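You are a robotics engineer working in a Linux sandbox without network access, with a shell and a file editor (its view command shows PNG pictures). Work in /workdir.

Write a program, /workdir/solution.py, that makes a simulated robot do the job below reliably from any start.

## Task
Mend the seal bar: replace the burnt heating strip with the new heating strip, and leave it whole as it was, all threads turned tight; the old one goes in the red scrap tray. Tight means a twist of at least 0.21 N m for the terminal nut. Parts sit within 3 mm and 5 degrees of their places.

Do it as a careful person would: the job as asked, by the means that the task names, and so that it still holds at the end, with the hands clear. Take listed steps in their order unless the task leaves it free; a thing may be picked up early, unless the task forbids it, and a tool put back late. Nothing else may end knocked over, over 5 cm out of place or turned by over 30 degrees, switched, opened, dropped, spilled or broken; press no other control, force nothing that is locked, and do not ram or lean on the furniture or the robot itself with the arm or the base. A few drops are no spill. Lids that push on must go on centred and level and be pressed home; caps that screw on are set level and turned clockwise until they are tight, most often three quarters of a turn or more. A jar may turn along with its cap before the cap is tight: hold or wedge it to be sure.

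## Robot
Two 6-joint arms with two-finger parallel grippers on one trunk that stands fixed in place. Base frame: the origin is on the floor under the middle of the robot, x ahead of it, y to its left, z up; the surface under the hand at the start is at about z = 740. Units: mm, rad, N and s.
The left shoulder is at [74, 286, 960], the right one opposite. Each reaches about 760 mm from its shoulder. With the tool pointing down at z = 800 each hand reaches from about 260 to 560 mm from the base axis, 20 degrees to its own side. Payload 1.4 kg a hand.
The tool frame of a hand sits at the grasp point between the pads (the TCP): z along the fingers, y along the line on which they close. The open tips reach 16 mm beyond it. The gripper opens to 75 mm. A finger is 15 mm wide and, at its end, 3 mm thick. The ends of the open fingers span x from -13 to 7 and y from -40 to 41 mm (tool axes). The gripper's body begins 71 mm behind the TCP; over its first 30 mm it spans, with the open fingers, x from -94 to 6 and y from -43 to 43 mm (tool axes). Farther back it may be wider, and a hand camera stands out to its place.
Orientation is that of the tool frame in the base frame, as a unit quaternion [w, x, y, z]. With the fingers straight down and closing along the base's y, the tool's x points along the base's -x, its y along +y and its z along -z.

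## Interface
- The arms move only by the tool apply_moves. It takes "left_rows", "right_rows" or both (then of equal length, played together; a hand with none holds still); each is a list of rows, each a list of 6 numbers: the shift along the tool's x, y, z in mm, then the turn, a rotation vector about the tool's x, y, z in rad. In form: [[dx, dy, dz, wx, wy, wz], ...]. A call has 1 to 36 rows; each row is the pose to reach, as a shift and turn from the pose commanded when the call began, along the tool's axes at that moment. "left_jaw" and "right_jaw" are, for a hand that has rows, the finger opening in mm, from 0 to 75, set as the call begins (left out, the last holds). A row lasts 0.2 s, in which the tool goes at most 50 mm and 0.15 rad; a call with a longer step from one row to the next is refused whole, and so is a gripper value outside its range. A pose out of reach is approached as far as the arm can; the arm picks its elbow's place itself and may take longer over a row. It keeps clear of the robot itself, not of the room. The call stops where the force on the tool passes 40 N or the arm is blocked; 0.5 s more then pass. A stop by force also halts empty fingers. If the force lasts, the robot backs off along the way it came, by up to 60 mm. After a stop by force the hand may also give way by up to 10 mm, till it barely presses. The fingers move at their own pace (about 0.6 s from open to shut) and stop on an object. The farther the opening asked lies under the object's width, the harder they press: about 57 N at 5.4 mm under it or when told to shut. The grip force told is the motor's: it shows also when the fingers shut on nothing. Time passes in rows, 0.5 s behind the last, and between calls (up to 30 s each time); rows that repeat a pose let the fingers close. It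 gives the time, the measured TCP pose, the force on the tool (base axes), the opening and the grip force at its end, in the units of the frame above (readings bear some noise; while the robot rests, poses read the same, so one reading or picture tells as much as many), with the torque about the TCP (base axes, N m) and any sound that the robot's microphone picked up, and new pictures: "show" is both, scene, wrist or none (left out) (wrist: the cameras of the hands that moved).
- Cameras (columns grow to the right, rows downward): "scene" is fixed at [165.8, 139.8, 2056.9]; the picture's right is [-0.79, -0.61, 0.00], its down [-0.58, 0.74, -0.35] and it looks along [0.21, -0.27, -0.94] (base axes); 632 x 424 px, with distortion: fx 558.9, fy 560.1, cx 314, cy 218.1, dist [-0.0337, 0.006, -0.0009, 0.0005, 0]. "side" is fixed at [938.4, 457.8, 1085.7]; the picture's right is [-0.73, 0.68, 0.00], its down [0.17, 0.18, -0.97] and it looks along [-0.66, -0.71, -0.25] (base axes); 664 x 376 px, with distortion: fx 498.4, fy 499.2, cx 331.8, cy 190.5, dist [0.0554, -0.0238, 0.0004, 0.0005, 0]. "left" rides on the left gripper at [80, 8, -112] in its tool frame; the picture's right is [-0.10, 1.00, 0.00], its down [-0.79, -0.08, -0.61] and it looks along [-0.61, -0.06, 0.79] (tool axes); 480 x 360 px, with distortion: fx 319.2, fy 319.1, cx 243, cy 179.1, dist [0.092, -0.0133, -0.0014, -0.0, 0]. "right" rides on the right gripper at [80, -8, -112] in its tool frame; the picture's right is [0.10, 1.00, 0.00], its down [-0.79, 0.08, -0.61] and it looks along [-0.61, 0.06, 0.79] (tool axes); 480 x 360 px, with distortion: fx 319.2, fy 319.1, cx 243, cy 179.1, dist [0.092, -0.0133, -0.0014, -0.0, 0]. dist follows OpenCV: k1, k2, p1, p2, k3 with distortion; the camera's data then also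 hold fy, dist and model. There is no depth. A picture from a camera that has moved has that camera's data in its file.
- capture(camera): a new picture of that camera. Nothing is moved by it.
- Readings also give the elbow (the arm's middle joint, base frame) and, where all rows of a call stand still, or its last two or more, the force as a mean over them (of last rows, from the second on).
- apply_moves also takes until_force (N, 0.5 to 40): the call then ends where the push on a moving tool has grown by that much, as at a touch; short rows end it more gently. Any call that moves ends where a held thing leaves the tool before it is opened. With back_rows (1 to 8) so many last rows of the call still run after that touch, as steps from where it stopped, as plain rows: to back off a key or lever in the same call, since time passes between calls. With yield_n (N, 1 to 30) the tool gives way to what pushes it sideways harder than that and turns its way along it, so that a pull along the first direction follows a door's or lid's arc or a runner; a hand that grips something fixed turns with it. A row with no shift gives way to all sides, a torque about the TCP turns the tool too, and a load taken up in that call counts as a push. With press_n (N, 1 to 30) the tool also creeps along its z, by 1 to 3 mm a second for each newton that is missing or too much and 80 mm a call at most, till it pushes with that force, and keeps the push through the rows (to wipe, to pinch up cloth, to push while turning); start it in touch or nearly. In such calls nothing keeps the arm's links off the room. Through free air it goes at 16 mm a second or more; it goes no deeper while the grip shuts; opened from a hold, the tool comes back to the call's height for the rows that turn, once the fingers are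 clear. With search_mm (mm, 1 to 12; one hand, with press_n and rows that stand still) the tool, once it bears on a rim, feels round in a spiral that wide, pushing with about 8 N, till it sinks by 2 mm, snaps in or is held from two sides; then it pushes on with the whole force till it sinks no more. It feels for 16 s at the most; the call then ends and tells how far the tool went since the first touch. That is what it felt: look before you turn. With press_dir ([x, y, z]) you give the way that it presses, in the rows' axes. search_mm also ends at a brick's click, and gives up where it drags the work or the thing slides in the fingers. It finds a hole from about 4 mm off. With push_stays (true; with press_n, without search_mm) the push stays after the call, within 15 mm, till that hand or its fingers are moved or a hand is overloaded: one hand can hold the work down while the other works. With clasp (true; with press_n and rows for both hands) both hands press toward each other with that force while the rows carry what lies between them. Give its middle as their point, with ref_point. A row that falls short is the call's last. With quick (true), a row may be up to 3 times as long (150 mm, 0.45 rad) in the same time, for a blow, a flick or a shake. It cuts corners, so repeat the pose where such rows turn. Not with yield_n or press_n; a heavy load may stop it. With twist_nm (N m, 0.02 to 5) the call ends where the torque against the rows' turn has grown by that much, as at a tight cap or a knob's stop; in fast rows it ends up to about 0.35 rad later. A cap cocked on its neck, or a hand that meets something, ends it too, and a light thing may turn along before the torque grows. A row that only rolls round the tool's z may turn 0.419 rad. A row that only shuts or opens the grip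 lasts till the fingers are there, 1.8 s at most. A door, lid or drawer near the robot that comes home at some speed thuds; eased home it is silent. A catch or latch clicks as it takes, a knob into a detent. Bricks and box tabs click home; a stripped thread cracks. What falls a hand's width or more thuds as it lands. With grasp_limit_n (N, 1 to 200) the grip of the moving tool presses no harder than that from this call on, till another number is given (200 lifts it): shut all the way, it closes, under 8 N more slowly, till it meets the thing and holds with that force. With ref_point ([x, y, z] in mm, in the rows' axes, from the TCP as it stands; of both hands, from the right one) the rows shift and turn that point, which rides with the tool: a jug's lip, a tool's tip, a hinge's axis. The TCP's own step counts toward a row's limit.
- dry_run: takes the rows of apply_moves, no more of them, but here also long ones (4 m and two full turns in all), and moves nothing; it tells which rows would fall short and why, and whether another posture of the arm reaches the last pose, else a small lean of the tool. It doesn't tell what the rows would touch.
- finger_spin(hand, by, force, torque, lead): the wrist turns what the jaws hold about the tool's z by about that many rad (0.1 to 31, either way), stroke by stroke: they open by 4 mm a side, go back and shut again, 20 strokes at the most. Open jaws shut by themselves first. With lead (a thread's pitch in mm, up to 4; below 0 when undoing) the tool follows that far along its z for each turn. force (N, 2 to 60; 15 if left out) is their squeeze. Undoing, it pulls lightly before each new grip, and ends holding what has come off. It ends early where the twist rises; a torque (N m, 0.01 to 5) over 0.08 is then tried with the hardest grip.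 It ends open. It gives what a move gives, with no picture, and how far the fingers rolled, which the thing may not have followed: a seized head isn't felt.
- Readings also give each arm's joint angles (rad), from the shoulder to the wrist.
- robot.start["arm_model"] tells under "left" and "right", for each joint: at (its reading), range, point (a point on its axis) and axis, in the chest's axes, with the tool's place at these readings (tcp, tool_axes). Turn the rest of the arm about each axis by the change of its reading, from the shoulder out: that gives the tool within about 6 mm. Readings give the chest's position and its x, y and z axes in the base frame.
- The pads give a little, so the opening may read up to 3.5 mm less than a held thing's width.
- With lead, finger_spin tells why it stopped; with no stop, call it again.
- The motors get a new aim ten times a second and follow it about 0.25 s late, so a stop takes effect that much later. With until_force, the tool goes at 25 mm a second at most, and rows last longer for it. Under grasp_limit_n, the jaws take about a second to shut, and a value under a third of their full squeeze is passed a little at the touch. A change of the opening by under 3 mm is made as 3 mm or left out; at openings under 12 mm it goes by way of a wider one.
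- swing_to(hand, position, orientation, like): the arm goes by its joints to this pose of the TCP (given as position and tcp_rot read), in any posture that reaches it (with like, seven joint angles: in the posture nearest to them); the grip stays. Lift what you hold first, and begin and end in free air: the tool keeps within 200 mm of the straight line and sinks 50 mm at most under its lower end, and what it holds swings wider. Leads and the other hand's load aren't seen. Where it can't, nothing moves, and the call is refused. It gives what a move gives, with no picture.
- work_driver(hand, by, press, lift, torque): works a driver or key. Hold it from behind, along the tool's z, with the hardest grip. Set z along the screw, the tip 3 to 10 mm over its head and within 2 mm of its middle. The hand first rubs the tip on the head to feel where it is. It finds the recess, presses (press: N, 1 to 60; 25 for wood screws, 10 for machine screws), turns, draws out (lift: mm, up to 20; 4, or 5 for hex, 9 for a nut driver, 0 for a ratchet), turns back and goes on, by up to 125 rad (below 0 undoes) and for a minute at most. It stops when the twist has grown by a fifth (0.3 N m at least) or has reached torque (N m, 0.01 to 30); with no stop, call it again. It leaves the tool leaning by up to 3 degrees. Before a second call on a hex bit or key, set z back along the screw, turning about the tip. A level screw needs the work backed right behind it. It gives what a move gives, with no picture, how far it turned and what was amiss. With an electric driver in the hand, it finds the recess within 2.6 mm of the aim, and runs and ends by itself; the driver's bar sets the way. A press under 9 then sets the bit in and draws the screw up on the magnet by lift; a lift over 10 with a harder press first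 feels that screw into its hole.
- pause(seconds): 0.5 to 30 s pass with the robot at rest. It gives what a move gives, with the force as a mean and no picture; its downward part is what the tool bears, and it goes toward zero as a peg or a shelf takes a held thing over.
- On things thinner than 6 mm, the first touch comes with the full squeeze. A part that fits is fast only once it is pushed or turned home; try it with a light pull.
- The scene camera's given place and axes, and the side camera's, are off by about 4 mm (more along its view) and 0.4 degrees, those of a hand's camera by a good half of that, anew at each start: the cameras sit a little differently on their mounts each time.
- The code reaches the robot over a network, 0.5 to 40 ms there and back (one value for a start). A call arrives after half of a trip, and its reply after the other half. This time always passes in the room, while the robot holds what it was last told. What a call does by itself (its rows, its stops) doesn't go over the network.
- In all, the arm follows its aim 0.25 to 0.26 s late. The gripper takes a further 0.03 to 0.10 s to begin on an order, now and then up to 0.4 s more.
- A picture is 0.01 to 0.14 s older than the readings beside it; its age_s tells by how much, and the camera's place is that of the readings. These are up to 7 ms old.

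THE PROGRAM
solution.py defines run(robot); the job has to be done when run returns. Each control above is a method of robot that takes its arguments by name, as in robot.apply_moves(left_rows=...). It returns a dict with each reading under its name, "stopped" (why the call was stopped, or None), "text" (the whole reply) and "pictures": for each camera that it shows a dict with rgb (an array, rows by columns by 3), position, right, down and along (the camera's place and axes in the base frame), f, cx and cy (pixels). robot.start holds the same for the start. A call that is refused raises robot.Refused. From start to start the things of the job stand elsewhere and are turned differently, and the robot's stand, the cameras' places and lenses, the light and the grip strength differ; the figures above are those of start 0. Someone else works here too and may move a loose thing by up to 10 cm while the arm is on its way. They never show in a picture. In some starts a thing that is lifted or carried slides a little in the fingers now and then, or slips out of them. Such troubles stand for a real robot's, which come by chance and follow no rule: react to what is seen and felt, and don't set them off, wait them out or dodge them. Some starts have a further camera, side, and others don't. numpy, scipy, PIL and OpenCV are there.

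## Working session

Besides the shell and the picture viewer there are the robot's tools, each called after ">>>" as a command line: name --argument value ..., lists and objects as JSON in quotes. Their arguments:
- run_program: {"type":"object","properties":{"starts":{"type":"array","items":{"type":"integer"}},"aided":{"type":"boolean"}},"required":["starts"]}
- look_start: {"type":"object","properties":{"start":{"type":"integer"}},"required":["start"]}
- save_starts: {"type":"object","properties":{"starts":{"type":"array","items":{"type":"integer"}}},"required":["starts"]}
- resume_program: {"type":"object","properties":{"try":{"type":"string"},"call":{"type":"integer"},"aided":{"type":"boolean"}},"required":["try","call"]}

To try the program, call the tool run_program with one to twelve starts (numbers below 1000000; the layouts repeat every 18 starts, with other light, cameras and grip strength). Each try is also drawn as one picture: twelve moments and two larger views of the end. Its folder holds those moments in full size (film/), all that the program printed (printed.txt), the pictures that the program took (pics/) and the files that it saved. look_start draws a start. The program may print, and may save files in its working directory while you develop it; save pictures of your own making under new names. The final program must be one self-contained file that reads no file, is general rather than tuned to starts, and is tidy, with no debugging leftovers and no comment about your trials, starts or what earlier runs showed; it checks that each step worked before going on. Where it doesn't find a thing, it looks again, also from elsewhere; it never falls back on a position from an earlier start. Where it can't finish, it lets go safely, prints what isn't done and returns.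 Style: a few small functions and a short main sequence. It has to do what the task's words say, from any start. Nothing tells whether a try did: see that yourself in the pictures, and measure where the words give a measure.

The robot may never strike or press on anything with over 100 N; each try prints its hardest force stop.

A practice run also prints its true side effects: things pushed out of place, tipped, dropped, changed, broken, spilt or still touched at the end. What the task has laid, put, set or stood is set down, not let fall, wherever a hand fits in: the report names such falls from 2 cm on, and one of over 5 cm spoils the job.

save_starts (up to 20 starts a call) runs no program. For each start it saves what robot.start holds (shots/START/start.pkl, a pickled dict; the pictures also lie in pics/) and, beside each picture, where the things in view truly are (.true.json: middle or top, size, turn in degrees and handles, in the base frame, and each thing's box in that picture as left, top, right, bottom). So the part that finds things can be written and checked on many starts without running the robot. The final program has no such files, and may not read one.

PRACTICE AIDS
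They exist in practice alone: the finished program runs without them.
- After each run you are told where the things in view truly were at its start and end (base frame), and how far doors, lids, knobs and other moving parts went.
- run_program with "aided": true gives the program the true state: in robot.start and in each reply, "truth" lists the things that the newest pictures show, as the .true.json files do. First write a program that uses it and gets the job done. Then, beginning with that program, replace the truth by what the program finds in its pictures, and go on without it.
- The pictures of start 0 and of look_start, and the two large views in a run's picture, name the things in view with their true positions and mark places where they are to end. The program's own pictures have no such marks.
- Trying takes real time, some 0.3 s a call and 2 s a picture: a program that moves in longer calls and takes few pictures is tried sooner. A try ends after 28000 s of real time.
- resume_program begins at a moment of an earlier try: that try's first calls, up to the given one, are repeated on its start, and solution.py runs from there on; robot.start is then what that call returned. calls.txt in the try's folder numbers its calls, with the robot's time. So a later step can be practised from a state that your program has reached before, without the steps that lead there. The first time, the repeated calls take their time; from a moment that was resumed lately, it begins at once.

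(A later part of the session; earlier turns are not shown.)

```bash
cd /workdir; sed -n 425,760p dev/main.py
```

```text
        yield (likeness + share) / 2, fine @ rough


# ---------------------------------------------------------------- the arms

class Errors:
    """Learns from sightings how far a hand truly is from where it is read. It is a Gaussian process over the offsets
    of the joints, their sag under the hand's weight, an offset of the whole stand and one of the tool. The joints'
    offsets also change with the posture and partly with each move."""
    FIXED = np.r_[np.radians([0.6, 0.6, 0.6, 2.5, 1.5, 3.3]), np.radians([0, 0.15, 0.15, 0.7, 0.5, 0.5]),
                  10, 10, 3, np.radians([0.6, 0.6, 0.3]), 2, 2, 2.5, np.radians([0.25, 0.25, 0.25])] ** 2
    BY_POSTURE = np.r_[np.radians([0.13, 0.15, 0.08, 0.12, 0.2, 0.2]), np.zeros(18)] ** 2
    PASSING = np.r_[np.radians([0.13, 0.07, 0.04, 0.06, 0.06, 0.06]), np.zeros(18)] ** 2

    def __init__(self):
        self.states, self.errors, self.noises = [np.zeros((0, 6)), np.zeros(0), np.zeros((0, 6, 24))], [], []
        self.inverse, self.weights = np.zeros((0, 0)), np.zeros(0)

    def kinship(self, a, b):
        apart = ((a[0][:, None] - b[0]) ** 2).sum(2)[..., None]
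        fresh = 0.7 ** np.abs(a[1][:, None] - b[1])[..., None]
        shared = self.FIXED + self.BY_POSTURE * np.exp(-apart) + self.PASSING * np.exp(-10 * apart) * fresh
        blocks = (a[2][:, None] * shared[:, :, None]) @ b[2].transpose(0, 2, 1)
        return blocks.transpose(0, 2, 1, 3).reshape(6 * len(a[0]), 6 * len(b[0]))

    def mean(self, state):
        return self.kinship(state, self.states) @ self.weights

    def doubt(self, state):
        k = self.kinship(state, self.states)
        return self.kinship(state, state) - k @ self.inverse @ k.T

    def learn(self, state, error, noise):
        self.states = [np.concatenate(pair)[-120:] for pair in zip(self.states, state)]
        self.errors, self.noises = [*self.errors, error][-120:], [*self.noises, noise][-120:]
        self.inverse = inv(self.kinship(self.states, self.states) + block_diag(*self.noises))
        self.weights = self.inverse @ np.concatenate(self.errors)


class Arm:
    """One arm. Its goals are true poses of the tool; it allows for the errors of its readings and for friction."""
    JOINTS = [0, 1, 3, 4, 5, 6]
    PLAY = 0.003       # backlash of the first joint
    STRETCHED = 0.3    # the least bend of the elbow

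    def __init__(self, robot, side, waiting):
        start, model = robot.start, robot.start["arm_model"][side]
        chest = pose(start["chest position"], Rotation.from_matrix(np.transpose(start["chest axes"])).as_matrix())
        self.robot, self.side, self.waiting = robot, side, waiting
        self.zero, self.limits, axes, points = (np.array(model[k])[self.JOINTS] for k in ("at", "range", "axis", "point"))
        self.axes, self.points = unit(axes @ chest[:3, :3].T), carry(chest, points)
        self.tool = chest @ pose(model["tcp"], Rotation.from_matrix(np.transpose(model["tool_axes"])).as_matrix())
        self.errors, self.moves, self.bias, self.link = Errors(), 0, np.zeros(6), self.zero[0]
        self.load = self.width = self.hold = self.gripped = self.aside = self.view = None
        self.aim = self.read(start)
        self.mount = inv(self.where()) @ View(start["pictures"][side]).place

    def chain(self, q):
        """The tool's pose as read at the joint angles q, and its Jacobian."""
        T, axes, points = np.eye(4), [], []
        for axis, point, R in zip(self.axes, self.points, Rotation.from_rotvec(self.axes * (q - self.zero)[:, None]).as_matrix()):
            axes.append(T[:3, :3] @ axis)
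            points.append(carry(T, point))
            T = T @ pose(point - R @ point, R)
        T = T @ self.tool
        return T, np.c_[np.cross(axes, T[:3, 3] - np.array(points)), axes].T

    def solve(self, goal, q, rounds=30):
        """Joint angles near q at which the tool is read at the goal, and by how much they miss it."""
        scale = np.array([1, 1, 1, 200, 200, 200.0])
        for _ in range(rounds):
            T, J = self.chain(q)
            miss, J = gap(goal, T) * scale, J * scale[:, None]
            if norm(miss) < 0.02:
                break
            give = inv(J.T @ J + 9 * np.eye(6))
            step = give @ J.T @ miss
            step += give[2] / give[2, 2] * max(0, self.STRETCHED - q[2] - step[2])
            q = np.clip(q + step / max(1, 2 * np.abs(step).max()), *self.limits.T)
        return q, norm(miss)

    def bearing(self, p):
        return np.arctan2(p[1] - self.points[0, 1], p[0] - self.points[0, 0])

    def strain(self, T, heights):
        """How badly a pose of the tool suits the arm: stretched, twisted, near the robot or near other things."""
        corners = carry(T, [(97, 0, -111), (6, 50, -70), (6, -50, -70), (-94, 35, -56), (-94, -35, -56)])
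        bearing = self.bearing(T[:3, 3])
        backwards = (flat(yaw=-bearing) @ T)[1, 1] < -0.3
        far = norm(carry(T, (0, 0, -200))[:2] - self.points[0, :2]) > 540
        room = min(norm(corners[0, :2] - self.points[0, :2]) - 80, (corners[:, ::2] - BEAM).max(1).min())
        if backwards or far or room < 0 or T[0, 3] < BEAM[0] + 15:
            return np.inf
        q, miss = self.solve(T, np.array([bearing * self.axes[0, 2], 0.6, 1.4, 1.0, np.pi / 2, 0]), 6)
        q, miss = self.solve(self.misread(T, q), q, 6)
        if miss > 0.5 or (np.abs(q[:, None] - self.limits) < 0.17).any():
            return np.inf
        overlap = max(heights[cell_of(p)] + 5 - p[2] for p in corners)
        close = max(0, 1 - room / 30) ** 2 * 2 + (max(0, 260 - T[0, 3]) / 70) ** 2
        return 6 * max(0, 1.2 - q[2]) ** 2 + 0.15 * q[5] ** 2 + close + (overlap > 0) * (3 + overlap / 4)

    def effort(self, T, heights):
        """The strain of working at a pose and of hovering over it."""
        strain = self.strain(T, heights)
        return strain if strain == np.inf else strain + 0.3 * min(15, self.strain(up(T, TABLE + CARRY + 25 - T[2, 3]), heights))

    def read(self, reply):
        """Takes in the readings of a reply and gives the angles of the motors."""
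        def get(name):
            return np.array(reply[f"{self.side}_{name}"], float)
        T = pose(get("position"), Rotation.from_quat(np.roll(get("tcp_rot"), -1)).as_matrix())
        motors = self.solve(T, get("joint angles")[self.JOINTS])[0]
        self.link = np.clip(self.link, motors[0] - self.PLAY, motors[0] + self.PLAY)
        self.q, self.opening, self.twist = np.r_[self.link, motors[1:]], float(get("opening")), get("moment")[2]
        self.place_load()
        return motors

    def state(self, q):
        """The posture, the count of moves and how each source of error moves the tool."""
        T, J = self.chain(q)
        weight = (levered(T[:3, :3] @ (-5, 0, -110)) @ J)[2] / 100
        sources = np.c_[J, J * weight, levered(T[:3, 3] - [400, 0, TABLE]), block_diag(T[:3, :3], T[:3, :3])]
        return q[None], np.array([self.moves]), sources[None]

    def where(self):
        return nudge(self.chain(self.q)[0], self.errors.mean(self.state(self.q)))

    def misread(self, T, q):
        """The pose that is read when the tool is truly at T, in a posture near q."""
        return nudge(T, -self.errors.mean(self.state(q)))

    def place_load(self):
        if self.load:
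            self.load.place = self.where() @ self.hold

    def pinches(self):
        """Whether the fingers are shut on something of the width that they were after."""
        return -3.5 < self.opening - self.width < 0.7

    def holds(self):
        return self.load is not None and abs(self.opening - self.width) < 4

    def unload(self, place):
        """Notes that the load now rests at the place, and gives it."""
        part, self.load = self.load, None
        part.place, part.astray = place, False
        return part

    def holding(self, place, z=0.0, spot=(0, 0), rise=0.0, sway=0.0):
        """The pose of the tool that has the load z over a place and at a spot along that place's axes. The far end of a
        long load is higher by `rise` and to the side by `sway`."""
        tail = self.load.tail
        turn = np.array([0, -rise, sway]) / (2 * tail or np.inf)
        return up(place, z) @ pose((spot[0] - tail, spot[1], 0), turn) @ flat(tail) @ inv(self.hold)

    def hand(self):
        T = self.where()
        return [Part("finger", FINGERS[s], T @ flat(y=s * self.opening / 2)) for s in ENDS] + [Part("palm", PALM, T)]

    def polar(self, T):
        """A pose as its bearing, its heading from there, and the shift and turn that are left without these two."""
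        bearing = self.bearing(T[:3, 3])
        T = inv(flat(*self.points[0], bearing)) @ T
        heading = np.arctan2(-T[0, 1], T[1, 1])
        return np.r_[bearing, heading, T[:3, 3], gap(flat(yaw=-heading) @ T, DOWN)[3:]]

    def track(self, goals, pace):
        """The joint angles along a way through the goals that curves round the shoulder."""
        T, q, path = self.where(), self.q, []
        for goal in goals:
            start, end, v = self.polar(T), self.polar(goal), gap(goal, T)
            count = int(max(norm(v[:3]) / pace, norm(v[3:]) / 0.14, abs(sum((end - start)[:2])) / 0.14)) + 1
            for bearing, heading, *rest in np.linspace(start, end, count + 1)[1:]:
                point = flat(*self.points[0], bearing) @ flat(*rest[:3], heading) @ pose(turn=rest[3:]) @ DOWN
                for _ in range(2):
                    q, miss = self.solve(self.misread(point, q), q)
                if miss > 15:
                    raise Mishap(f"the {self.side} arm cannot reach its goal")
                path.append(q)
            T = goal
        return path

    def led(self, path):
        """Adds to each joint the lead that its friction asks for."""
        reach = norm(self.where()[:2, 3] - self.points[0, :2])
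        slack = np.array([6.5, 3 + 0.025 * reach, 7, 5, 5.7, 5.3]) * 1e-3
        lead, aims = np.clip(self.aim - self.bias - self.q, -slack, slack), []
        for before, q in zip([self.q] + path, path):
            lead = np.clip(lead + (q - before) / 0.0015 * slack, -slack, slack)
            aims.append(q + lead + self.bias)
        return aims

    def split(self, a, b):
        v = gap(self.chain(a)[0], self.chain(b)[0])
        if norm(v[:3]) < 48 and norm(v[3:]) < 0.148:
            return [b]
        return self.split(a, (a + b) / 2) + self.split((a + b) / 2, b)

    def send(self, aims, **options):
        """Plays the aims of the joints as rows. Gives why they were stopped, if they were."""
        while aims:
            steps = [q for a, b in zip([self.aim] + aims, aims) for q in self.split(a, b)]
            back, batch, aims = inv(self.chain(self.aim)[0]), steps[:36], steps[36:]
            rows = [gap(back @ self.chain(q)[0], np.eye(4)).round(7).tolist() for q in batch]
            reply = self.robot.apply_moves(**{f"{self.side}_rows": rows}, **options)
            short = reply["stopped"] or "out of reach" in reply["text"]    # the robot then aims at where it has got to
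            for q in [] if short else batch:
                self.link = np.clip(self.link, q[0] - 2 * self.PLAY, q[0] + 2 * self.PLAY)
            self.moves += 1
            motors = self.read(reply)
            self.aim = motors if short else batch[-1]
            if reply["stopped"]:
                return reply["stopped"]
        return None

    def move(self, *goals, pace=35.0, jaw=None, twist=None):
        """Sets the fingers, if asked to, and then passes through the goals. Only a given twist may cut that short."""
        path, options = self.track(goals, pace), {}
        if jaw is not None:
            options[f"{self.side}_jaw"] = float(jaw)
        if twist:
            options["twist_nm"] = twist
        stopped = self.send([self.aim] * (jaw is not None) + self.led(path), **options)
        if stopped and not twist:
            raise Mishap(stopped)
        return path

    def goto(self, *goals, **options):
        """A move through free air, from which the arm also learns how it sags."""
        before = self.q
        target = self.move(*goals, **options)[-1]
        self.bias += 0.2 * np.clip(target - self.q, -0.006, 0.006) * (np.abs(self.q - before) > 0.004)

    def rise(self, pace=20.0):
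        """Straight up, till the fingertips or what they hold can pass over everything on the bench."""
        lowest = self.load.corners()[:, 2].min() if self.load else self.where()[2, 3] - 15
        if lowest < TABLE + CARRY - 5:
            self.move(up(self.where(), TABLE + CARRY - lowest), pace=pace)

    def folded(self, bearing):
        return flat(*self.points[0, :2], 0, bearing) @ pinch((190, 0, TABLE + 250))

    def tuck(self, aside=0.0):
        """Folds the arm up near its shoulder, out of the way of the other arm and of the scene camera."""
        self.rise()
        bearing = self.waiting - aside * np.sign(self.points[0, 1])
        self.goto(self.folded(self.bearing(self.where()[:3, 3])), self.folded(bearing), pace=45)
        self.aside = aside

    def picture(self):
        """Takes a picture by the hand's camera. The fingertips in the first one tell how the camera sits."""
        self.view = View(self.robot.capture(camera=self.side)["pictures"][self.side], self.where() @ self.mount)
        if not self.errors.errors:
            T, hand = self.where(), self.hand()
            frame = pose(self.view.place[:3, 3], T[:3, :3])
            motion, share, _ = fit(self.view, hand[:2], hand[2:], frame, leeway(2.5, 2.5, 2.5, 0, 0, 0))
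            if share > 0.35:
                self.mount = inv(motion @ T) @ self.view.place
                self.view.place = T @ self.mount

    def doubt(self):
        return 2 * self.errors.doubt(self.state(self.q)) + leeway(0.5, 0.5, 0.5, 0.15, 0.15, 0.15)

    def learn(self, seen, info, doubt):
        """Takes in the pose at which the tool was seen, given a doubt about the things that showed it."""
        noise = 2 * inv(info + inv(leeway(50, 50, 50, 10, 10, 10))) + leeway(0.18, 0.18, 0.18, 0.08, 0.08, 0.08)
        self.errors.learn(self.state(self.q), gap(seen, self.chain(self.q)[0]), noise + doubt)
        self.place_load()
        self.view.place = self.where() @ self.mount

    def orient(self, firm, slack, others):
        """Corrects the arm by the firm parts in the last picture; the slack ones help to find them. Tells whether they
        were seen clearly."""
        T, others, doubt = self.where(), others + self.hand(), self.doubt()
        wide = 6 * doubt + leeway(2, 2, 2, 0.7, 0.7, 0.7) if self.errors.errors else doubt
        rough, share, _ = wary_fit(self.view, firm + slack, others, pose(T[:3, 3]), doubt, wide, 0.04)
        firm, slack = ([part.moved(rough) for part in parts] for parts in (firm, slack))
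        fine, sure, info = fit(self.view, firm, slack + others, pose((rough @ T)[:3, 3]), leeway(3, 3, 3, 1, 1, 1), 0)
        clear = min(share, sure) > SEEN and max(share, sure) > CLEAR
        if clear:
            self.learn(inv(fine @ rough) @ T, info, 0)
        return clear

    def sight(self, movers, others, doubt, tries=600, least=SEEN):
        """Fits standing parts to the last picture and shares the misfit out between the arm's error and the parts'
        place. Gives the motion that corrects that place, or None if the picture does not show them."""
        T, place = self.where(), movers[0].place
        there, back = levered(place[:3, 3] - T[:3, 3]), levered(T[:3, 3] - place[:3, 3])
        both = doubt + there @ self.doubt() @ there.T
        motion, share, info = fit(self.view, movers, others + self.hand(), pose(place[:3, 3]), both, tries)
        if share < least:
            return None
        self.learn(nudge(T, -back @ gap(motion @ place, place)), there.T @ info @ there, back @ doubt @ back.T)
        free = np.diag(doubt) > np.diag(leeway(0.2, 0.2, 0.2, 0.01, 0.01, 0.01))
        return nudge(place, gap(self.where() @ inv(T) @ motion @ place, place) * free) @ inv(place)

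    def sight_load(self, others):
        """Finds how the load sits in the fingers; it may have slid. The pitch of a long load does not show."""
        T, others = self.where(), others + self.hand()
        if not self.holds():
            raise Mishap(f"the {self.load.name} has left the fingers")
        self.load.place = T @ self.gripped
        firm, slid = leeway(1, 0.4, 0.5, 0.4, 0.4, 0.4), leeway(3, 0.4, 5, 0.5, 0.5 if self.load.tail else 5, 0.5)
        pads = T @ flat(z=12)
        motion, share, _ = wary_fit(self.view, [self.load], others, pads, firm, slid, 0.15)
        if share > SEEN:
            self.hold = inv(T) @ motion @ self.load.place
            if norm(gap(motion @ pads, pads)[:3]) > 3:
                self.gripped = self.hold
        self.place_load()


# ---------------------------------------------------------------- the bench

class Bench:
    """What is on the bench, and what the arms can do with it."""

    def __init__(self, robot):
        self.robot, self.arms = robot, [Arm(robot, "left", 0.0), Arm(robot, "right", -1.45)]
        self.jig, self.bar = Part("jig", JIG), Part("seal bar", BAR)
        self.tray, self.rest = Part("scrap tray", TRAY), Part("strip rest", REST)
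        self.new = Part("new strip", NEW_STRIP, span=(338, 14), grips=[((-134, 0, -5), 0)],
                        seat=flat(z=36), rims=(STUD_TOP, SHANK), tail=STUD)
        self.old = Part("burnt strip", OLD_STRIP, span=(338, 14), grips=[((x, 0, -4.5), 0) for x in (-40, 40, 100)],
                        seat=flat(z=36), tail=STUD)
        self.cover = Part("cover", COVER, falls=[(90, 0), (-90, 0), (180, 0)], span=(288, 22), grips=[((-120, 0, 4), 0)],
                          core=(0, 0, 8), seat=flat(z=27), rims=[40], tail=144)
        self.clamps = [Part("end clamp", CLAMP, turns=1, falls=[(90, 0), (-90, 0), (180, 0), (0, -90)], span=(39, 26),
                            grips=[((2, 0, 2), 0), ((2, 0, 2), np.pi)], core=(6.5, 0, 7),
                            seat=flat(end * STUD, 0, 40, np.pi * (end > 0)), rims=(STUD_TOP, SHANK)) for end in ENDS]
        self.nuts = [Part("terminal nut", NUT, turns=12, falls=[(0, 35), (0, 90), (0, 180)], span=(28, 28),
                          grips=[((0, 0, 2.5), 0)], core=(0, 0, 10.5),
                          seat=flat(end * STUD, 0, SHANK), rims=[STUD_TOP]) for end in ENDS]
        self.mounted = [self.bar, self.old, self.cover, *self.clamps, *self.nuts]
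        self.parts, self.strange, self.at_first = [], np.zeros(MAP.shape[:2]), None
        self.attempt, self.dice = 0, np.random.default_rng(0)
```

```bash
cd /workdir; sed -n 760,1140p dev/main.py
```

```text
        self.attempt, self.dice = 0, np.random.default_rng(0)

    def but(self, *parts):
        return [part for part in self.parts if part not in parts]

    def whim(self):
        """A random cost that makes a step go another way after it has failed twice."""
        return 0.6 * max(0, self.attempt - 1) * self.dice.random()

    def heights(self, *ignored):
        """For each cell of the map, the top of the highest thing within 30 mm; unknown things count as tall."""
        top = TABLE + 100.0 * self.strange
        for part in self.but(*ignored):
            for solid in part.solids:
                corners, inside = carry(part.place, solid.corners), np.zeros(top.shape, np.uint8)
                cv2.fillConvexPoly(inside, cv2.convexHull(np.int32([cell_of(c)[::-1] for c in corners])), 1)
                top = np.maximum(top, inside * corners[:, 2].max())
        return cv2.dilate(top, cv2.getStructuringElement(cv2.MORPH_ELLIPSE, (2 * int(30 / CELL) + 1,) * 2))

    def tops(self, points, ignored):
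        """The height of whatever stands at each of the points."""
        depth = cast(pose((0, 0, TABLE + 5e4), (np.pi, 0, 0)), self.but(ignored), points[:, :2] * (1, -1) / 5e4)[0]
        return TABLE + np.maximum(0, 5e4 - depth)

    def spots(self, part):
        """The places at which a part can lie on a free patch of the bench."""
        room = distance_transform_edt(np.pad(self.heights(part)[1:-1, 1:-1] == TABLE, 1)) * CELL > (3 if part.tail else 14)
        spots = [flat(*p, TABLE, k * np.pi / 8) for p in MAP[::10, ::10][room[::10, ::10]] for k in range(16)]
        line = np.outer(np.linspace(-part.tail, part.tail, 7 if part.tail else 1), (1, 0, 0))
        return [spot for spot in spots if all(room[cell_of(p)] for p in carry(spot, line))]

    # ------------------------------------------------------------ looking

    def overviews(self):
        """Pictures of the whole bench by the scene camera: with the idle arms tucked away, and with them elsewhere."""
        for aside in (0.0, 0.7, 0.0):
            for arm in self.arms:
                if not arm.load and arm.aside != aside:
                    arm.tuck(aside)
            yield View(self.robot.capture(camera="scene")["pictures"]["scene"])

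    def find(self, movers, near=None, view=None):
        """Finds parts anywhere on the bench, or within reach of a place, and gives the picture that showed them."""
        others = self.but(*movers)
        odds = MAP[..., 0] > 0 if near is None else norm(MAP - near[:2, 3], axis=2) < 150
        for view in chain([view] if view else [], self.overviews()):
            worth, motion = max(search(view, movers, others, odds), key=lambda found: found[0], default=(0, None))
            if worth > 0.55:
                for part in movers:
                    part.place = motion @ part.place
                self.parts = others + movers
                return view
        raise Mishap(f"the {movers[0].name} is not to be seen")

    def survey(self):
        for part in self.mounted:
            part.place = up(part.seat, TABLE)
        self.jig.place, self.tray.place, self.rest.place, self.new.place = (flat(z=TABLE + z) for z in (0, 0, 0, 14))
        view = self.find([self.jig, *self.mounted])
        view = self.find([self.tray], view=view)
        view = self.find([self.new], view=view)
        view = self.find([self.rest], self.new.place, view)
        tones = cv2.medianBlur(np.float32(np.nan_to_num(view.from_above(TABLE), nan=-9)), 3)
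        green = (np.abs(tones - tones.mean(2, keepdims=True)).max(2) < 0.07) & (np.abs(tones.mean(2) + 0.1) < 0.5)
        self.strange = cv2.morphologyEx(np.uint8(~green & (self.heights() == TABLE)), cv2.MORPH_OPEN, np.ones((3, 3)))
        self.at_first = view, [part.moved(np.eye(4)) for part in self.parts]

    def look(self, arm, *targets):
        """Takes a picture by the hand, and by it corrects the arm, the bar, the targets and the load. Tells whether the
        bar was seen clearly."""
        arm.picture()
        firm = [part for part in self.mounted if part is self.bar or part in self.nuts and part not in targets]
        slack = [part for part in self.mounted if part not in firm and (part.tail or part not in targets)]
        clear = arm.orient([self.jig, *firm], slack, self.but(self.jig, *firm, *slack))
        if not arm.errors.errors:
            raise Mishap(f"the {arm.side} hand does not see the jig")
        if clear:
            centred = self.jig.place @ inv(self.bar.place)    # the bar has a little play in its jig
            motion = arm.sight([part.moved(centred) for part in firm], self.but(*firm), loose(0.8, 0.3), 0, CLEAR)
            for part in self.mounted if motion is not None else []:
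                part.place = motion @ centred @ part.place
        for part in targets:
            if part in self.clamps and part in self.mounted:
                swivels = [self.bar.place @ part.seat @ turn for turn in YAWS]
                part.place = self.likeliest(arm, part, self.doubt(part), swivels)[0]
            self.pin(arm, part, self.doubt(part), FAINT if part.fallen() else SEEN)
            if part in self.mounted:
                part.place[2, 3] = max(part.place[2, 3], TABLE + part.seat[2, 3])
        if arm.load:
            arm.sight_load(self.but(arm.load))
        return clear

    def doubt(self, part, mm=4):
        """How far a part may be from where it is thought to be."""
        if part in self.mounted and part in self.nuts:
            return leeway(0.5, 0.5, 2, 0, 0, 0)
        axes = block_diag(flat(yaw=heading_of(part.place))[:3, :3], part.place[:3, :3])
        if part in self.mounted and part is self.cover:
            return axes @ leeway(6, 1.5, 0.1, 0, 0, 0.7) @ axes.T
        if part.astray:
            return axes @ leeway(mm, mm, mm / 2, 8, *((3, 1.5) if part.tail else (8, 8))) @ axes.T
        return loose(1.5 if part in self.mounted else mm, 10 if part in self.clamps + self.nuts else 0.7)

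    def likeliest(self, arm, part, doubt, guesses):
        """The place near one of the guesses at which a part fits the hand's last picture best, and how well it does."""
        def tried(T):
            motion, share, _ = fit(arm.view, [part.at(T)], self.but(part) + arm.hand(), pose(T[:3, 3]), doubt)
            return motion @ T, share - 0.03 * (part in self.mounted) * norm(gap(T, part.place)[3:])

        return max(map(tried, guesses), key=lambda found: found[1])

    def pin(self, arm, part, doubt, least):
        """Corrects the place of a part by the hand's last picture."""
        motion = arm.sight([part], self.but(part), doubt, 600, least)
        part.lost = motion is None
        if part.lost:
            raise Mishap(f"the {part.name} is not seen at its place")
        part.place = motion @ part.place

    def vantages(self, arms, part, points, away):
        """Arms and their poses for a look at one of some points of a part, the best first. It shows best from its side,
        except for the end of a long one."""
        heights, views = self.heights(), []
        for arm, p, heading, lean in product(arms, carry(part.place, points), np.linspace(-1.2, 1.2, 5), LEANS[:5]):
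            T = pinch(p, arm.bearing(p) + heading, lean) @ flat(30, 0, -away)
            askance = lean ** 4 if part.tail else 1 - abs(T[:3, 1] @ part.place[:3, 0]) + abs(lean - 0.5)
            views.append((arm.strain(T, heights) + askance + 0.6 * (arm.aside is not None) + self.whim(), arm, T))
        return [(arm, T) for cost, arm, T in sorted(views, key=lambda view: view[0]) if cost < np.inf]

    def peer(self, part, points):
        """Looks from some way off at one of some points of a part. Gives the arm."""
        for arm, T in self.vantages(self.arms, part, points, 100)[:3]:
            with suppress(Mishap):
                self.use(arm, T[:3, 3])
                arm.goto(T, jaw=45)
                self.look(arm)
                return arm
        raise Mishap(f"neither hand can look at the {part.name}")

    def hanging(self, part):
        """The ways in which a small part near a stud may hang aslant on its tip."""
        tips = [self.bar.place @ up(clamp.seat, STUD_TOP - 2 - clamp.seat[2, 3]) for clamp in self.clamps]
        slants = [flat(yaw=yaw) @ pose(turn=(roll, 0.65, 0)) for yaw, roll in product(np.linspace(-0.6, 0.6, 5), repeat=2)]
        return [tip @ slant for tip in tips for slant in slants if not part.tail and norm((tip - part.place)[:2, 3]) < 50]

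    def examine(self, part):
        """Finds how a part lies that may have fallen over or onto something."""
        for least in SEEN, CLEAR if self.attempt < 3 else SEEN:
            arm = self.peer(part, [np.add(part.core, (0.85 * end * part.tail, 0, 0)) for end in ENDS])
            below = self.tops(carry(part.place, np.concatenate([solid.edges[:, 0] for solid in part.solids])), part)
            levels = np.unique(np.percentile(below, (10, 60, 97), method="nearest").round())
            middle = flat(*carry(part.place, part.core)[:2], 0, heading_of(part.place))
            guesses = [part.resting(middle @ turn @ rest @ pose(-np.array(part.core)), z)
                       for turn, rest, z in product(YAWS[:1] if part.tail else YAWS, part.rests, levels)]
            last, part.astray = part.place, False
            part.place, level_share = self.likeliest(arm, part, self.doubt(part, 7), guesses)
            if levels.max() > TABLE:
                part.astray = True
                place, share = self.likeliest(arm, part, self.doubt(part, 7), [last, part.place, *guesses, *self.hanging(part)])
                part.astray = share > level_share + 0.08
                part.place = place if part.astray else part.place
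            self.pin(arm, part, self.doubt(part, 7), least)

    def use(self, arm, p):
        """Clears the way for an arm to work at p. The first time, it learns its errors by looking at the jig."""
        self.withdraw(arm)
        arm.rise()
        if arm.aside is not None:
            arm.goto(arm.folded(np.clip(arm.bearing(p) * arm.axes[0, 2], 0, 1) * arm.axes[0, 2]), pace=45, jaw=45)
        arm.aside = None
        if not arm.errors.errors:
            for _, T in self.vantages([arm], self.bar, [(x, 0, 30) for x in (-130, 130)], 140)[:3]:
                with suppress(Mishap):
                    arm.goto(T)
                    return self.look(arm)

    # ------------------------------------------------------------ taking and putting

    def crowding(self, part, T):
        """How much stands where the fingers have to go to take the part, or between them."""
        half = part.width(inv(part.place) @ T) / 2
        points = carry(T, [(x, side * y, z) for z in range(14, -70, -7) for x in (6, 0.9 * z - 21)
                           for y in np.linspace(half - 6, half + 15 - z / 4, 5) for side in ENDS])
        room = np.maximum(points[:, 2] - 3, part.corners()[:, 2].min() + 2) - self.tops(points, part)
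        return np.sqrt(-0.5 * room[room < 0].sum())

    def plan(self, part, support, places):
        """The arm, the grip, the turn of the part and that of the places on the support with which it moves most easily."""
        heights, best, places = self.heights(part), (np.inf,), [support.place @ place for place in places]
        ways = sorted((norm((T - part.place)[:2, 3]) / 1000 + part.tail * abs(T[:3, 0] @ part.place[:3, 1]) / 35, k)
                      for k, T in enumerate(places))    # a long part had better not be swung round
        for lean, arm, (point, heading) in product([*LEANS, TILTS[0]], self.arms, part.grips):
            grip = pinch(point, heading, lean)
            cost, turn = min(((arm.effort(part.place @ t @ grip, heights), t) for t in part.turns), key=lambda c: c[0])
            cost += lean ** 2 + 8 * (lean < 0) + 0.1 * (arm.aside is not None) + self.whim()
            cost += self.crowding(part, part.place @ turn @ grip)
            for way, k in ways:
                if cost + way >= best[0]:
                    break
                best = min(best, (cost + way + arm.effort(places[k] @ grip, heights), arm, grip, turn, k), key=lambda b: b[0])
        if best[0] == np.inf:
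            raise Mishap(f"neither arm can move the {part.name}")
        return best[1:]

    def approach(self, arm, part, grip):
        """Brings the open fingers round the part, looking on the way."""
        self.use(arm, part.place[:3, 3])
        high, arm.width = up(part.place @ grip @ flat(z=-40), 20), part.width(grip)
        arm.goto(up(high, max(0, TABLE + CARRY + 15 - high[2, 3])), jaw=arm.width + 16)
        self.look(arm, part)
        arm.goto(up(part.place @ grip, 18), pace=20)
        self.look(arm, part)
        arm.goto(part.place @ grip, pace=6)

    def take(self, arm, part, grip):
        self.approach(arm, part, grip)
        arm.move(jaw=0)
        part.lost = not arm.pinches()
        if part.lost:
            raise Mishap(f"the fingers missed the {part.name}")
        offset = gap(inv(arm.where()) @ part.place @ grip, np.eye(4)) * [1, 0, 1, 0, 1, 0]
        arm.hold = arm.gripped = nudge(np.eye(4), offset) @ inv(grip)
        arm.load, part.lay = part, part.place
        self.mounted = [other for other in self.mounted if other is not part]
        arm.rise(pace=7)
        self.look(arm)

    def let_go(self, arm, part):
        """Opens the fingers and looks whether the part stays at its place, or how it has tipped."""
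        arm.move(arm.where())
        arm.move(up(arm.where(), 25), pace=10, jaw=arm.width + 16)
        if part.fallen():
            self.examine(part)
        else:
            self.look(arm, part)

    def put(self, arm, support, place):
        """Sets the load down at a place on the support. What has to end under the beam is slid there, tail first."""
        def over(height, slid=1.0):
            goal = support.place @ place
            way = max(0, BEAM[0] + 15 - carry(goal, (-arm.load.tail, 0, 0))[0]) / max(goal[0, 0], 0.5)
            return arm.holding(goal, height, (way * (1 - slid), 0), 25 * (way > 0 and height > 10))

        arm.goto(over(CARRY - 5, 0))
        arm.goto(over(30, 0), pace=20)
        self.look(arm, *[support] * (support is self.tray))
        arm.goto(over(16, 0), over(16), pace=15)
        arm.move(over(10), over(-4), pace=5)
        self.let_go(arm, arm.unload(support.place @ place))

    def offset(self, part, seat):
        """Where a part, or the tail of a long one, is from a seat on the bar."""
        return carry(inv(self.bar.place @ seat) @ part.place, (-part.tail, 0, 0)) + (part.tail, 0, 0)

    def poised(self, arm, seat, height, spot=(0, 0), far=None, sway=0.0):
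        """The pose of the tool that has the load at a height over a seat on the bar. The far end of a long load stays
        clear of the rims unless its height is given."""
        far = max(arm.load.rims[0], height) + 8 if far is None else far
        return arm.holding(self.bar.place @ seat, height, spot, far - height, sway)

    def tap(self, arm, seat, rim, last, spot):
        """Lifts the load over a rim, lowers it at another spot and tells where from the rim's middle it is then read."""
        arm.move(*[self.poised(arm, seat, rim + z, xy) for z, xy in ((4.5, last), (4.5, spot), (-6.5, spot))], pace=4)
        return self.offset(arm.load, up(seat, rim))

    def sink(self, arm, seat, rim, last, middle):
        """Taps round the middle till the load sinks below a rim, and gives the spot where it did. Where the rim is felt
        to be higher than thought, the seat is raised to match."""
        for spot in TAPS + middle:
            felt, last = self.tap(arm, seat, rim, last, spot), spot
            if felt[2] < -3.4 and norm(felt[:2]) < 8:
                return spot
            seat[2, 3] += max(felt[2], 0)
        raise Mishap(f"the {arm.load.name} does not go on")

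    def descend(self, arm, seat, floor):
        """Feels the load's way down to the floor over its seat. A first tap beside the mark tells the true level. A long
        part goes tail first, as the camera shows that end; its far end sways as it sinks, till it catches."""
        part = arm.load
        backwards, sideways = (inv(self.bar.place @ seat) @ arm.where())[:2, :2].T
        middle = -0.8 * backwards    # a load looks a little farther off than it is
        spot = middle + 6.5 * sideways
        seat = up(seat, max(-3, self.tap(arm, seat, part.rims[0], spot, spot)[2]))
        for rim in part.rims:
            spot = middle = self.sink(arm, seat, rim, spot, middle)
        if part.tail:
            arm.move(*[self.poised(arm, seat, 2.5 + (rim - 8) * 0.8 ** k, spot + (np.sin(1.3 * k), 0),
                                   (part.rims[0] + 8) * (1 - k / 32), 5 * np.sin(0.8 * k) * np.sin(0.1 * k) ** 0.5)
                       for k in range(32)])
            arm.move(self.poised(arm, seat, -1.5, spot, far=-1), pace=5)
        else:    # a clamp is kept off the cover's end
            arm.move(self.poised(arm, seat, floor - 3.5, spot - (2.5 * (part in self.clamps), 0)), pace=3)
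        arm.picture()
        arm.sight_load(self.but(part))
        if self.offset(part, seat)[2] > floor + (5 if part.tail else 2.7):
            raise Mishap(f"the {part.name} does not go down")

    def thread(self, arm, seat):
        """Brings the load over a stud, or the cover over the strip, and leaves it on its seat."""
        part, floor = arm.load, NUT_TURNS * (arm.load in self.nuts)
        arm.goto(self.poised(arm, seat, CARRY + 5 - seat[2, 3]))
        self.look(arm)
        arm.goto(self.poised(arm, seat, part.rims[0] + (16 if part is self.cover else 8)), pace=12)
        if not self.look(arm):
            raise Mishap("the bar is not seen clearly")
        self.descend(arm, seat, floor)
        self.mounted.append(arm.unload(up(self.bar.place @ seat, floor)))
        if part is self.cover:
            self.centre(arm, seat)
        self.let_go(arm, part)
        if part is self.cover and abs(self.offset(part, seat)[0]) > 2.5:
            raise Mishap("the cover leaves no room for a clamp")
        if part.tail:
            self.check_far_end(part)

    def centre(self, arm, seat):
        """Slides the cover along the bar till it leaves room for both clamps."""
        for _ in range(4):
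            self.look(arm, self.cover)
            miss, before = self.offset(self.cover, seat)[0], arm.where()
            if abs(miss) < 0.8:
                break
            arm.move(pose(-miss * self.cover.place[:3, 0]) @ before)
            self.cover.place = flat(*gap(arm.where(), before)[:2]) @ self.cover.place

    def check_far_end(self, part):
        arm = self.peer(part, [(part.tail - 10, 0, 0)])
        level, caught = leeway(1.5, 1, 0.7, 0.3, 0.1, 0.2), leeway(1.5, 1, 0.7, 2, 3, 1)
        motion = wary_fit(arm.view, [part], self.but(part) + arm.hand(), part.place @ flat(-part.tail), level, caught, 0.12)[0]
        if 2 * part.tail * (motion @ part.place)[2, 0] > 9:
            raise Mishap(f"the far end of the {part.name} is not down")

    def transfer(self, part, support, places):
        """Moves a part to one of the places on the support."""
        self.retrieve(part)
        arm, grip, turn, k = self.plan(part, support, places)
        part.place = part.place @ turn
        if support is not self.bar:
            part.refuge = support, places[k]
        elif part not in self.mounted:
            part.refuge = self.jig, inv(self.jig.place) @ part.place
        self.take(arm, part, grip)
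        if support is self.bar:
            self.thread(arm, places[k])
        else:
            self.put(arm, support, places[k])

    def lay(self, part, spots):
        self.transfer(part, self.jig, [inv(self.jig.place) @ spot for spot in spots])

    def park(self, part):
        """Lays a part on the bench. The cover may also go on the strip rest, on the side that the new strip leaves free."""
        spots = self.spots(part)
        if part is self.cover:
            side = -np.sign((inv(self.rest.place) @ self.new.place)[1, 3])
            spots += [self.rest.place @ flat(0, 25 * side, 14) @ turn for turn in part.turns]
        self.lay(part, spots)

    def scrapped(self):
        return not self.old.lost and (np.abs(carry(inv(self.tray.place), self.old.corners())) < (187, 39, 20)).all()

    def scrap(self):
        if not self.scrapped():
            self.transfer(self.old, self.tray, [flat(z=5) @ turn for turn in self.old.turns])
        with suppress(Mishap):
            self.find([self.tray], self.tray.place)
        if not self.scrapped():
            raise Mishap("the burnt strip is not in the tray")

    def refit(self, part):
        """Puts a part on its seat. Where neither arm can do that in one go, the part is first laid more handily."""
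        self.retrieve(part)
        seats = [part.seat @ turn for turn in part.turns]
        try:
            self.plan(part, self.bar, seats)
        except Mishap:
            arm, grip = self.plan(part.at(self.bar.place @ part.seat), self.bar, seats)[:2]
            heights = self.heights(part)
            self.lay(part, [spot for spot in self.spots(part) if arm.effort(spot @ grip, heights) < 2])
        self.transfer(part, self.bar, seats)
```

```bash
cd /workdir; sed -n 1140,1420p dev/main.py
```

```text
    # ------------------------------------------------------------ the nuts

    def sweep(self, nut, way):
        """The arm that can turn the nut farthest, and the grips of one stroke. That runs anticlockwise for the way 1
        and clockwise for -1."""
        heights, options = self.heights(), []
        for arm, lean in product(self.arms, LEANS):
            point = (0, 0, 8.5 + 3 * lean)    # high enough for the fingers to miss the clamp
            grips = [pinch(point, arm.bearing(nut.place[:3, 3]) + way * h, lean) for h in np.linspace(-1.2, 1.2, 19)]
            efforts = np.array([arm.effort(nut.place @ grip, heights) for grip in grips])
            runs = label(efforts < 2)[0]
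            for run in range(1, runs.max() + 1):
                steps = np.flatnonzero(runs == run)
                worth = len(steps) / 7 - efforts[steps].mean() - lean ** 2 - self.whim()
                options.append((worth, arm, grips[steps[0]:steps[-1] + 1]))
        _, arm, grips = max(options, key=lambda o: o[0], default=(0, None, []))
        if len(grips) < 4:
            raise Mishap("neither arm can turn the nut")
        return arm, grips

    def face(self, nut, way):
        """Brings a hand round the nut to turn it. The choice is made again once that arm knows its errors."""
        nut.place = pose(nut.place[:3, 3])
        for _ in range(2):
            arm, grips = self.sweep(nut, way)
            self.use(arm, nut.place[:3, 3])
        for grip in grips[-1], grips[len(grips) // 2]:
            arm.goto(up(nut.place @ grip, 38), jaw=nut.span[1] + 16)
            self.look(arm, nut)
        self.approach(arm, nut, self.deepened(nut, grips)[0])
        return arm, grips

    def deepened(self, nut, grips):
        """The higher the nut stands over its clamp, the deeper the fingers may take it."""
        return [up(grip, -0.7 * (nut.place[2, 3] - TABLE - nut.seat[2, 3])) for grip in grips]

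    def stroke(self, arm, nut, grips, twist=None):
        """Shuts the fingers on the nut and turns it through the grips. Near the end of the thread it is pressed down."""
        before, push = arm.where(), 2.0 if nut.undone > NUT_TURNS - 1.5 else 0.2
        arm.move(*[up(nut.place @ grip, -push) for grip in self.deepened(nut, grips[1:])], jaw=0, twist=twist)
        if not arm.pinches():
            raise Mishap("the fingers missed the nut")
        turns = gap(arm.where(), before)[5] / (2 * np.pi)
        nut.undone, nut.place = nut.undone + turns, up(nut.place, turns)
        nut.place[2, 3] = np.clip(nut.place[2, 3], TABLE + nut.seat[2, 3], TABLE + nut.seat[2, 3] + NUT_TURNS)

    def swing_back(self, arm, nut, grips):
        """Opens the fingers and takes them back to the first grip, high enough to miss the clamp."""
        lifts = np.minimum(5, np.minimum(2.5 * np.arange(len(grips)), 1.5 * np.arange(len(grips))[::-1]))
        goals = [up(nut.place @ grip, lift) for grip, lift in zip(self.deepened(nut, grips[::-1]), lifts)]
        arm.move(*goals, jaw=arm.width + 12)

    def nut_height(self, arm, nut, *others):
        """Lets go of the nut and sees how far it stands over its seat. The other parts are looked at, too."""
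        arm.move(up(arm.where(), 22), pace=10, jaw=arm.width + 16)
        self.look(arm, nut, *others)
        return nut.place[2, 3] - TABLE - nut.seat[2, 3]

    def unscrew(self, nut, turns):
        """Goes on till the nut is undone by so many turns in all."""
        arm, grips = self.face(nut, 1)
        self.stroke(arm, nut, grips)
        while nut.undone < turns:
            self.swing_back(arm, nut, grips)
            self.stroke(arm, nut, grips)
        height = self.nut_height(arm, nut)
        if height < turns - 2.5:
            nut.undone = height
            raise Mishap("the nut has not come up")

    def take_off(self, nut):
        """Unscrews a nut and lays it aside. One that has gone missing in its last turn is off already."""
        if nut.undone < NUT_TURNS + (-1 if nut.lost else 0.1):
            self.unscrew(nut, NUT_TURNS + 0.5)
        self.park(nut)

    def askew(self, clamp):
        return abs(gap(clamp.place, self.bar.place @ clamp.seat)[5]) > np.radians(3)

    def straighten(self, clamp):
        """Takes a clamp by its lip, beside the nut, and turns it into line with the bar."""
        arm, grip = self.plan(clamp, self.bar, [clamp.seat])[:2]
        self.approach(arm, clamp, flat(17) @ grip)
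        clamp.place = self.bar.place @ clamp.seat
        arm.move(clamp.place @ flat(17) @ grip, jaw=0)
        self.let_go(arm, clamp)

    def creep(self, arm, nut, end):
        """Turns on in small steps, up to the grip `end` at most. Once the twist is reached, it adds a little more and
        tells so."""
        def turned(T, angle):
            return pose(nut.place[:3, 3]) @ flat(yaw=-angle) @ pose(-nut.place[:3, 3]) @ T

        T = arm.where()
        while arm.twist < TIGHT:
            if gap(T, nut.place @ end)[5] < 0.04:
                return False
            T = turned(T, 0.06)
            arm.move(T)
        arm.move(turned(T, 0.08))
        arm.move(arm.where())
        return True

    def tighten(self, nut, clamp):
        if nut.lost and self.offset(nut, nut.seat)[2] > NUT_TURNS - 1:
            self.refit(nut)
        if self.askew(clamp):
            if nut.undone < 0.3:
                self.unscrew(nut, 0.3)
            self.straighten(clamp)
        arm, grips = self.face(nut, -1)
        while True:
            self.stroke(arm, nut, grips, twist=0.2)
            tight = self.creep(arm, nut, grips[-1])
            if tight or nut.undone < -3:
                break
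            self.swing_back(arm, nut, grips)
        nut.undone, height = 0.0, self.nut_height(arm, nut, clamp)
        if height > 2.5 or not tight:
            nut.undone = height
            raise Mishap("the nut has not come tight")
        if self.askew(clamp):
            raise Mishap("the clamp has turned under the nut")

    # ------------------------------------------------------------ mishaps

    def withdraw(self, but=None):
        for arm in self.arms:
            if arm is not but and arm.aside != 0:
                arm.tuck()

    def note_drop(self, arm):
        """A load that drops while it is lifted off its seat is expected back there. Any other is lost."""
        part, seat = arm.load, self.bar.place @ arm.load.seat
        part.lost = any(norm((T - seat)[:2, 3]) > 15 for T in (part.place, part.lay))
        arm.unload(part.lay)
        self.mounted += [] if part.lost else [part]

    def free_hands(self):
        """Opens the fingers. What they still hold is set down first, unless it has not come away at all."""
        for arm in self.arms:
            if arm.holds() and norm(gap(arm.load.place, arm.load.lay)[:3]) < 6:
                arm.load.undone = min(arm.load.undone, NUT_TURNS - 1)
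                self.note_drop(arm)
            if arm.holds():
                support, place = arm.load.refuge
                arm.rise()
                if support.lost:
                    arm.goto(arm.holding(arm.load.lay, TABLE + CARRY - arm.load.lay[2, 3]))
                    support.lost = False
                    self.find([support], support.place)
                self.put(arm, support, place)
            elif arm.aside is None:
                if arm.load:
                    self.note_drop(arm)
                arm.move(jaw=max(45, arm.opening))

    def track_down(self, part):
        """Finds a lost part by what has changed on the bench. If it shows nowhere, its last place is tried again."""
        def backdrop(z):
            first, parts = self.at_first
            return first.from_above(z) - first.drawn(parts, z) + first.drawn(others, z)

        last, mounted, others = part.place, self.mounted, self.but(part)
        self.mounted = [other for other in mounted if other is not part]
        odds = np.exp(-norm(MAP - last[:2, 3], axis=2) / 1200)
        for view in self.overviews():
            part.place = flat(z=TABLE)
            for place in [place for likeness, place in likely_places(view, [part], odds, backdrop) if likeness > 0.5][:2]:
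                ray = carry(inv(view.place), place[:3, 3])
                depth = min(ray[2], *cast(view.place, others, ray[None, :2] / ray[2])[0])    # it may lie on something
                part.place = pose(carry(view.place, ray * depth / ray[2]), place[:3, :3])
                with suppress(Mishap):
                    return self.examine(part)
        self.mounted, part.place, part.lost, part.astray = mounted, last, False, False

    def retrieve(self, part):
        """Finds a part that has dropped or was moved, and stands it upright."""
        if part.lost:
            self.track_down(part)
        for _ in range(5):
            if part.fallen() and not part.tail:
                self.tumble(part)
        part.lost = part.place[2, 2] < 0.8
        if part.lost:
            raise Mishap(f"the {part.name} lies the wrong way up")

    def clearing(self, arm, part, heights):
        """A free spot near the jig at which the hand can lean both ways."""
        def cost(spot):
            efforts = [min(20, arm.effort(spot @ pinch((0, 0, 6), 0, tilt), heights)) for tilt in TILTS[[0, -1]]]
            return sum(efforts) + norm((spot - self.jig.place)[:2, 3]) / 200

        ahead = [spot for spot in self.spots(part) if (flat(yaw=-arm.bearing(spot[:3, 3])) @ spot)[0, 0] > 0.8]
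        return min((spot for spot in ahead if norm((spot - self.jig.place)[:2, 3]) < 350), key=cost, default=self.jig.place)

    def tumble(self, part):
        """Moves a fallen part to a free spot, and on the way turns it as far towards upright as the hand can lean."""
        heights, options = self.heights(part), []
        sides = [(part.place @ flat(yaw=k * np.pi / 6))[:3, 1] for k in range(0, 12, 1 if part in self.nuts else 3)]
        for arm in self.arms:
            spot = self.clearing(arm, part, heights)
            efforts = [arm.effort(spot @ pinch((0, 0, 6), 0, tilt), heights) for tilt in TILTS]
            for side, before in product([side for side in sides if abs(side[2]) < 0.7], TILTS):
                T = pinch(carry(part.place, part.core) - (0, 0, 4), np.arctan2(-side[0], side[1]), before)
                cost = arm.effort(T, heights) + self.crowding(part, T) + 10 * abs(side[2]) + self.whim()
                for after, effort in zip(TILTS, efforts):
                    goal = spot @ pinch((0, 0, 0), 0, after) @ inv(T) @ part.place
                    tilt = np.arccos(np.clip(goal[2, 2], -1, 1))
                    falls_back = tilt > np.radians(105)
                    options.append((cost + effort + 4 * tilt + 4 * falls_back, arm, inv(part.place) @ T, goal))
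        cost, arm, grip, goal = min(options, key=lambda option: option[0])
        if cost == np.inf:
            raise Mishap(f"neither arm can pick up the {part.name}")
        part.refuge = self.jig, inv(self.jig.place) @ part.resting(goal, TABLE)
        self.take(arm, part, grip)
        self.put(arm, *part.refuge)

    def persist(self, step, *parts):
        """Does a step. After a mishap it frees the hands and starts the step over."""
        for self.attempt in range(ATTEMPTS):
            try:
                if self.attempt:
                    self.free_hands()
                for arm in self.arms if self.attempt == 2 else []:
                    arm.rise()
                    arm.errors = Errors()
                return step(*parts)
            except Mishap as mishap:
                print(mishap)
        raise Mishap(f"giving up after {ATTEMPTS} attempts")


def steps_of(bench):
    steps = [("find the parts", bench.survey)]
    steps += [("take off a nut", bench.take_off, nut) for nut in bench.nuts]
    steps += [("take off a clamp", bench.park, clamp) for clamp in bench.clamps]
    steps += [("take off the cover", bench.park, bench.cover), ("scrap the burnt strip", bench.scrap)]
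    steps += [("fit the new strip", bench.refit, bench.new), ("put the cover back", bench.refit, bench.cover)]
    steps += [("put a clamp back", bench.refit, clamp) for clamp in bench.clamps]
    for nut, clamp in zip(bench.nuts, bench.clamps):
        steps += [("put a nut back", bench.refit, nut), ("tighten it", bench.tighten, nut, clamp)]
    return steps


def run(robot):
    bench = Bench(robot)
    steps = steps_of(bench)
    try:
        while steps:
            bench.persist(*steps[0][1:])
            steps.pop(0)
    except (Mishap, robot.Refused) as mishap:
        print(f"{mishap}; not done:", ", ".join(step[0] for step in steps))
    for finish in bench.free_hands, bench.withdraw:
        with suppress(Mishap, robot.Refused):
            finish()
```

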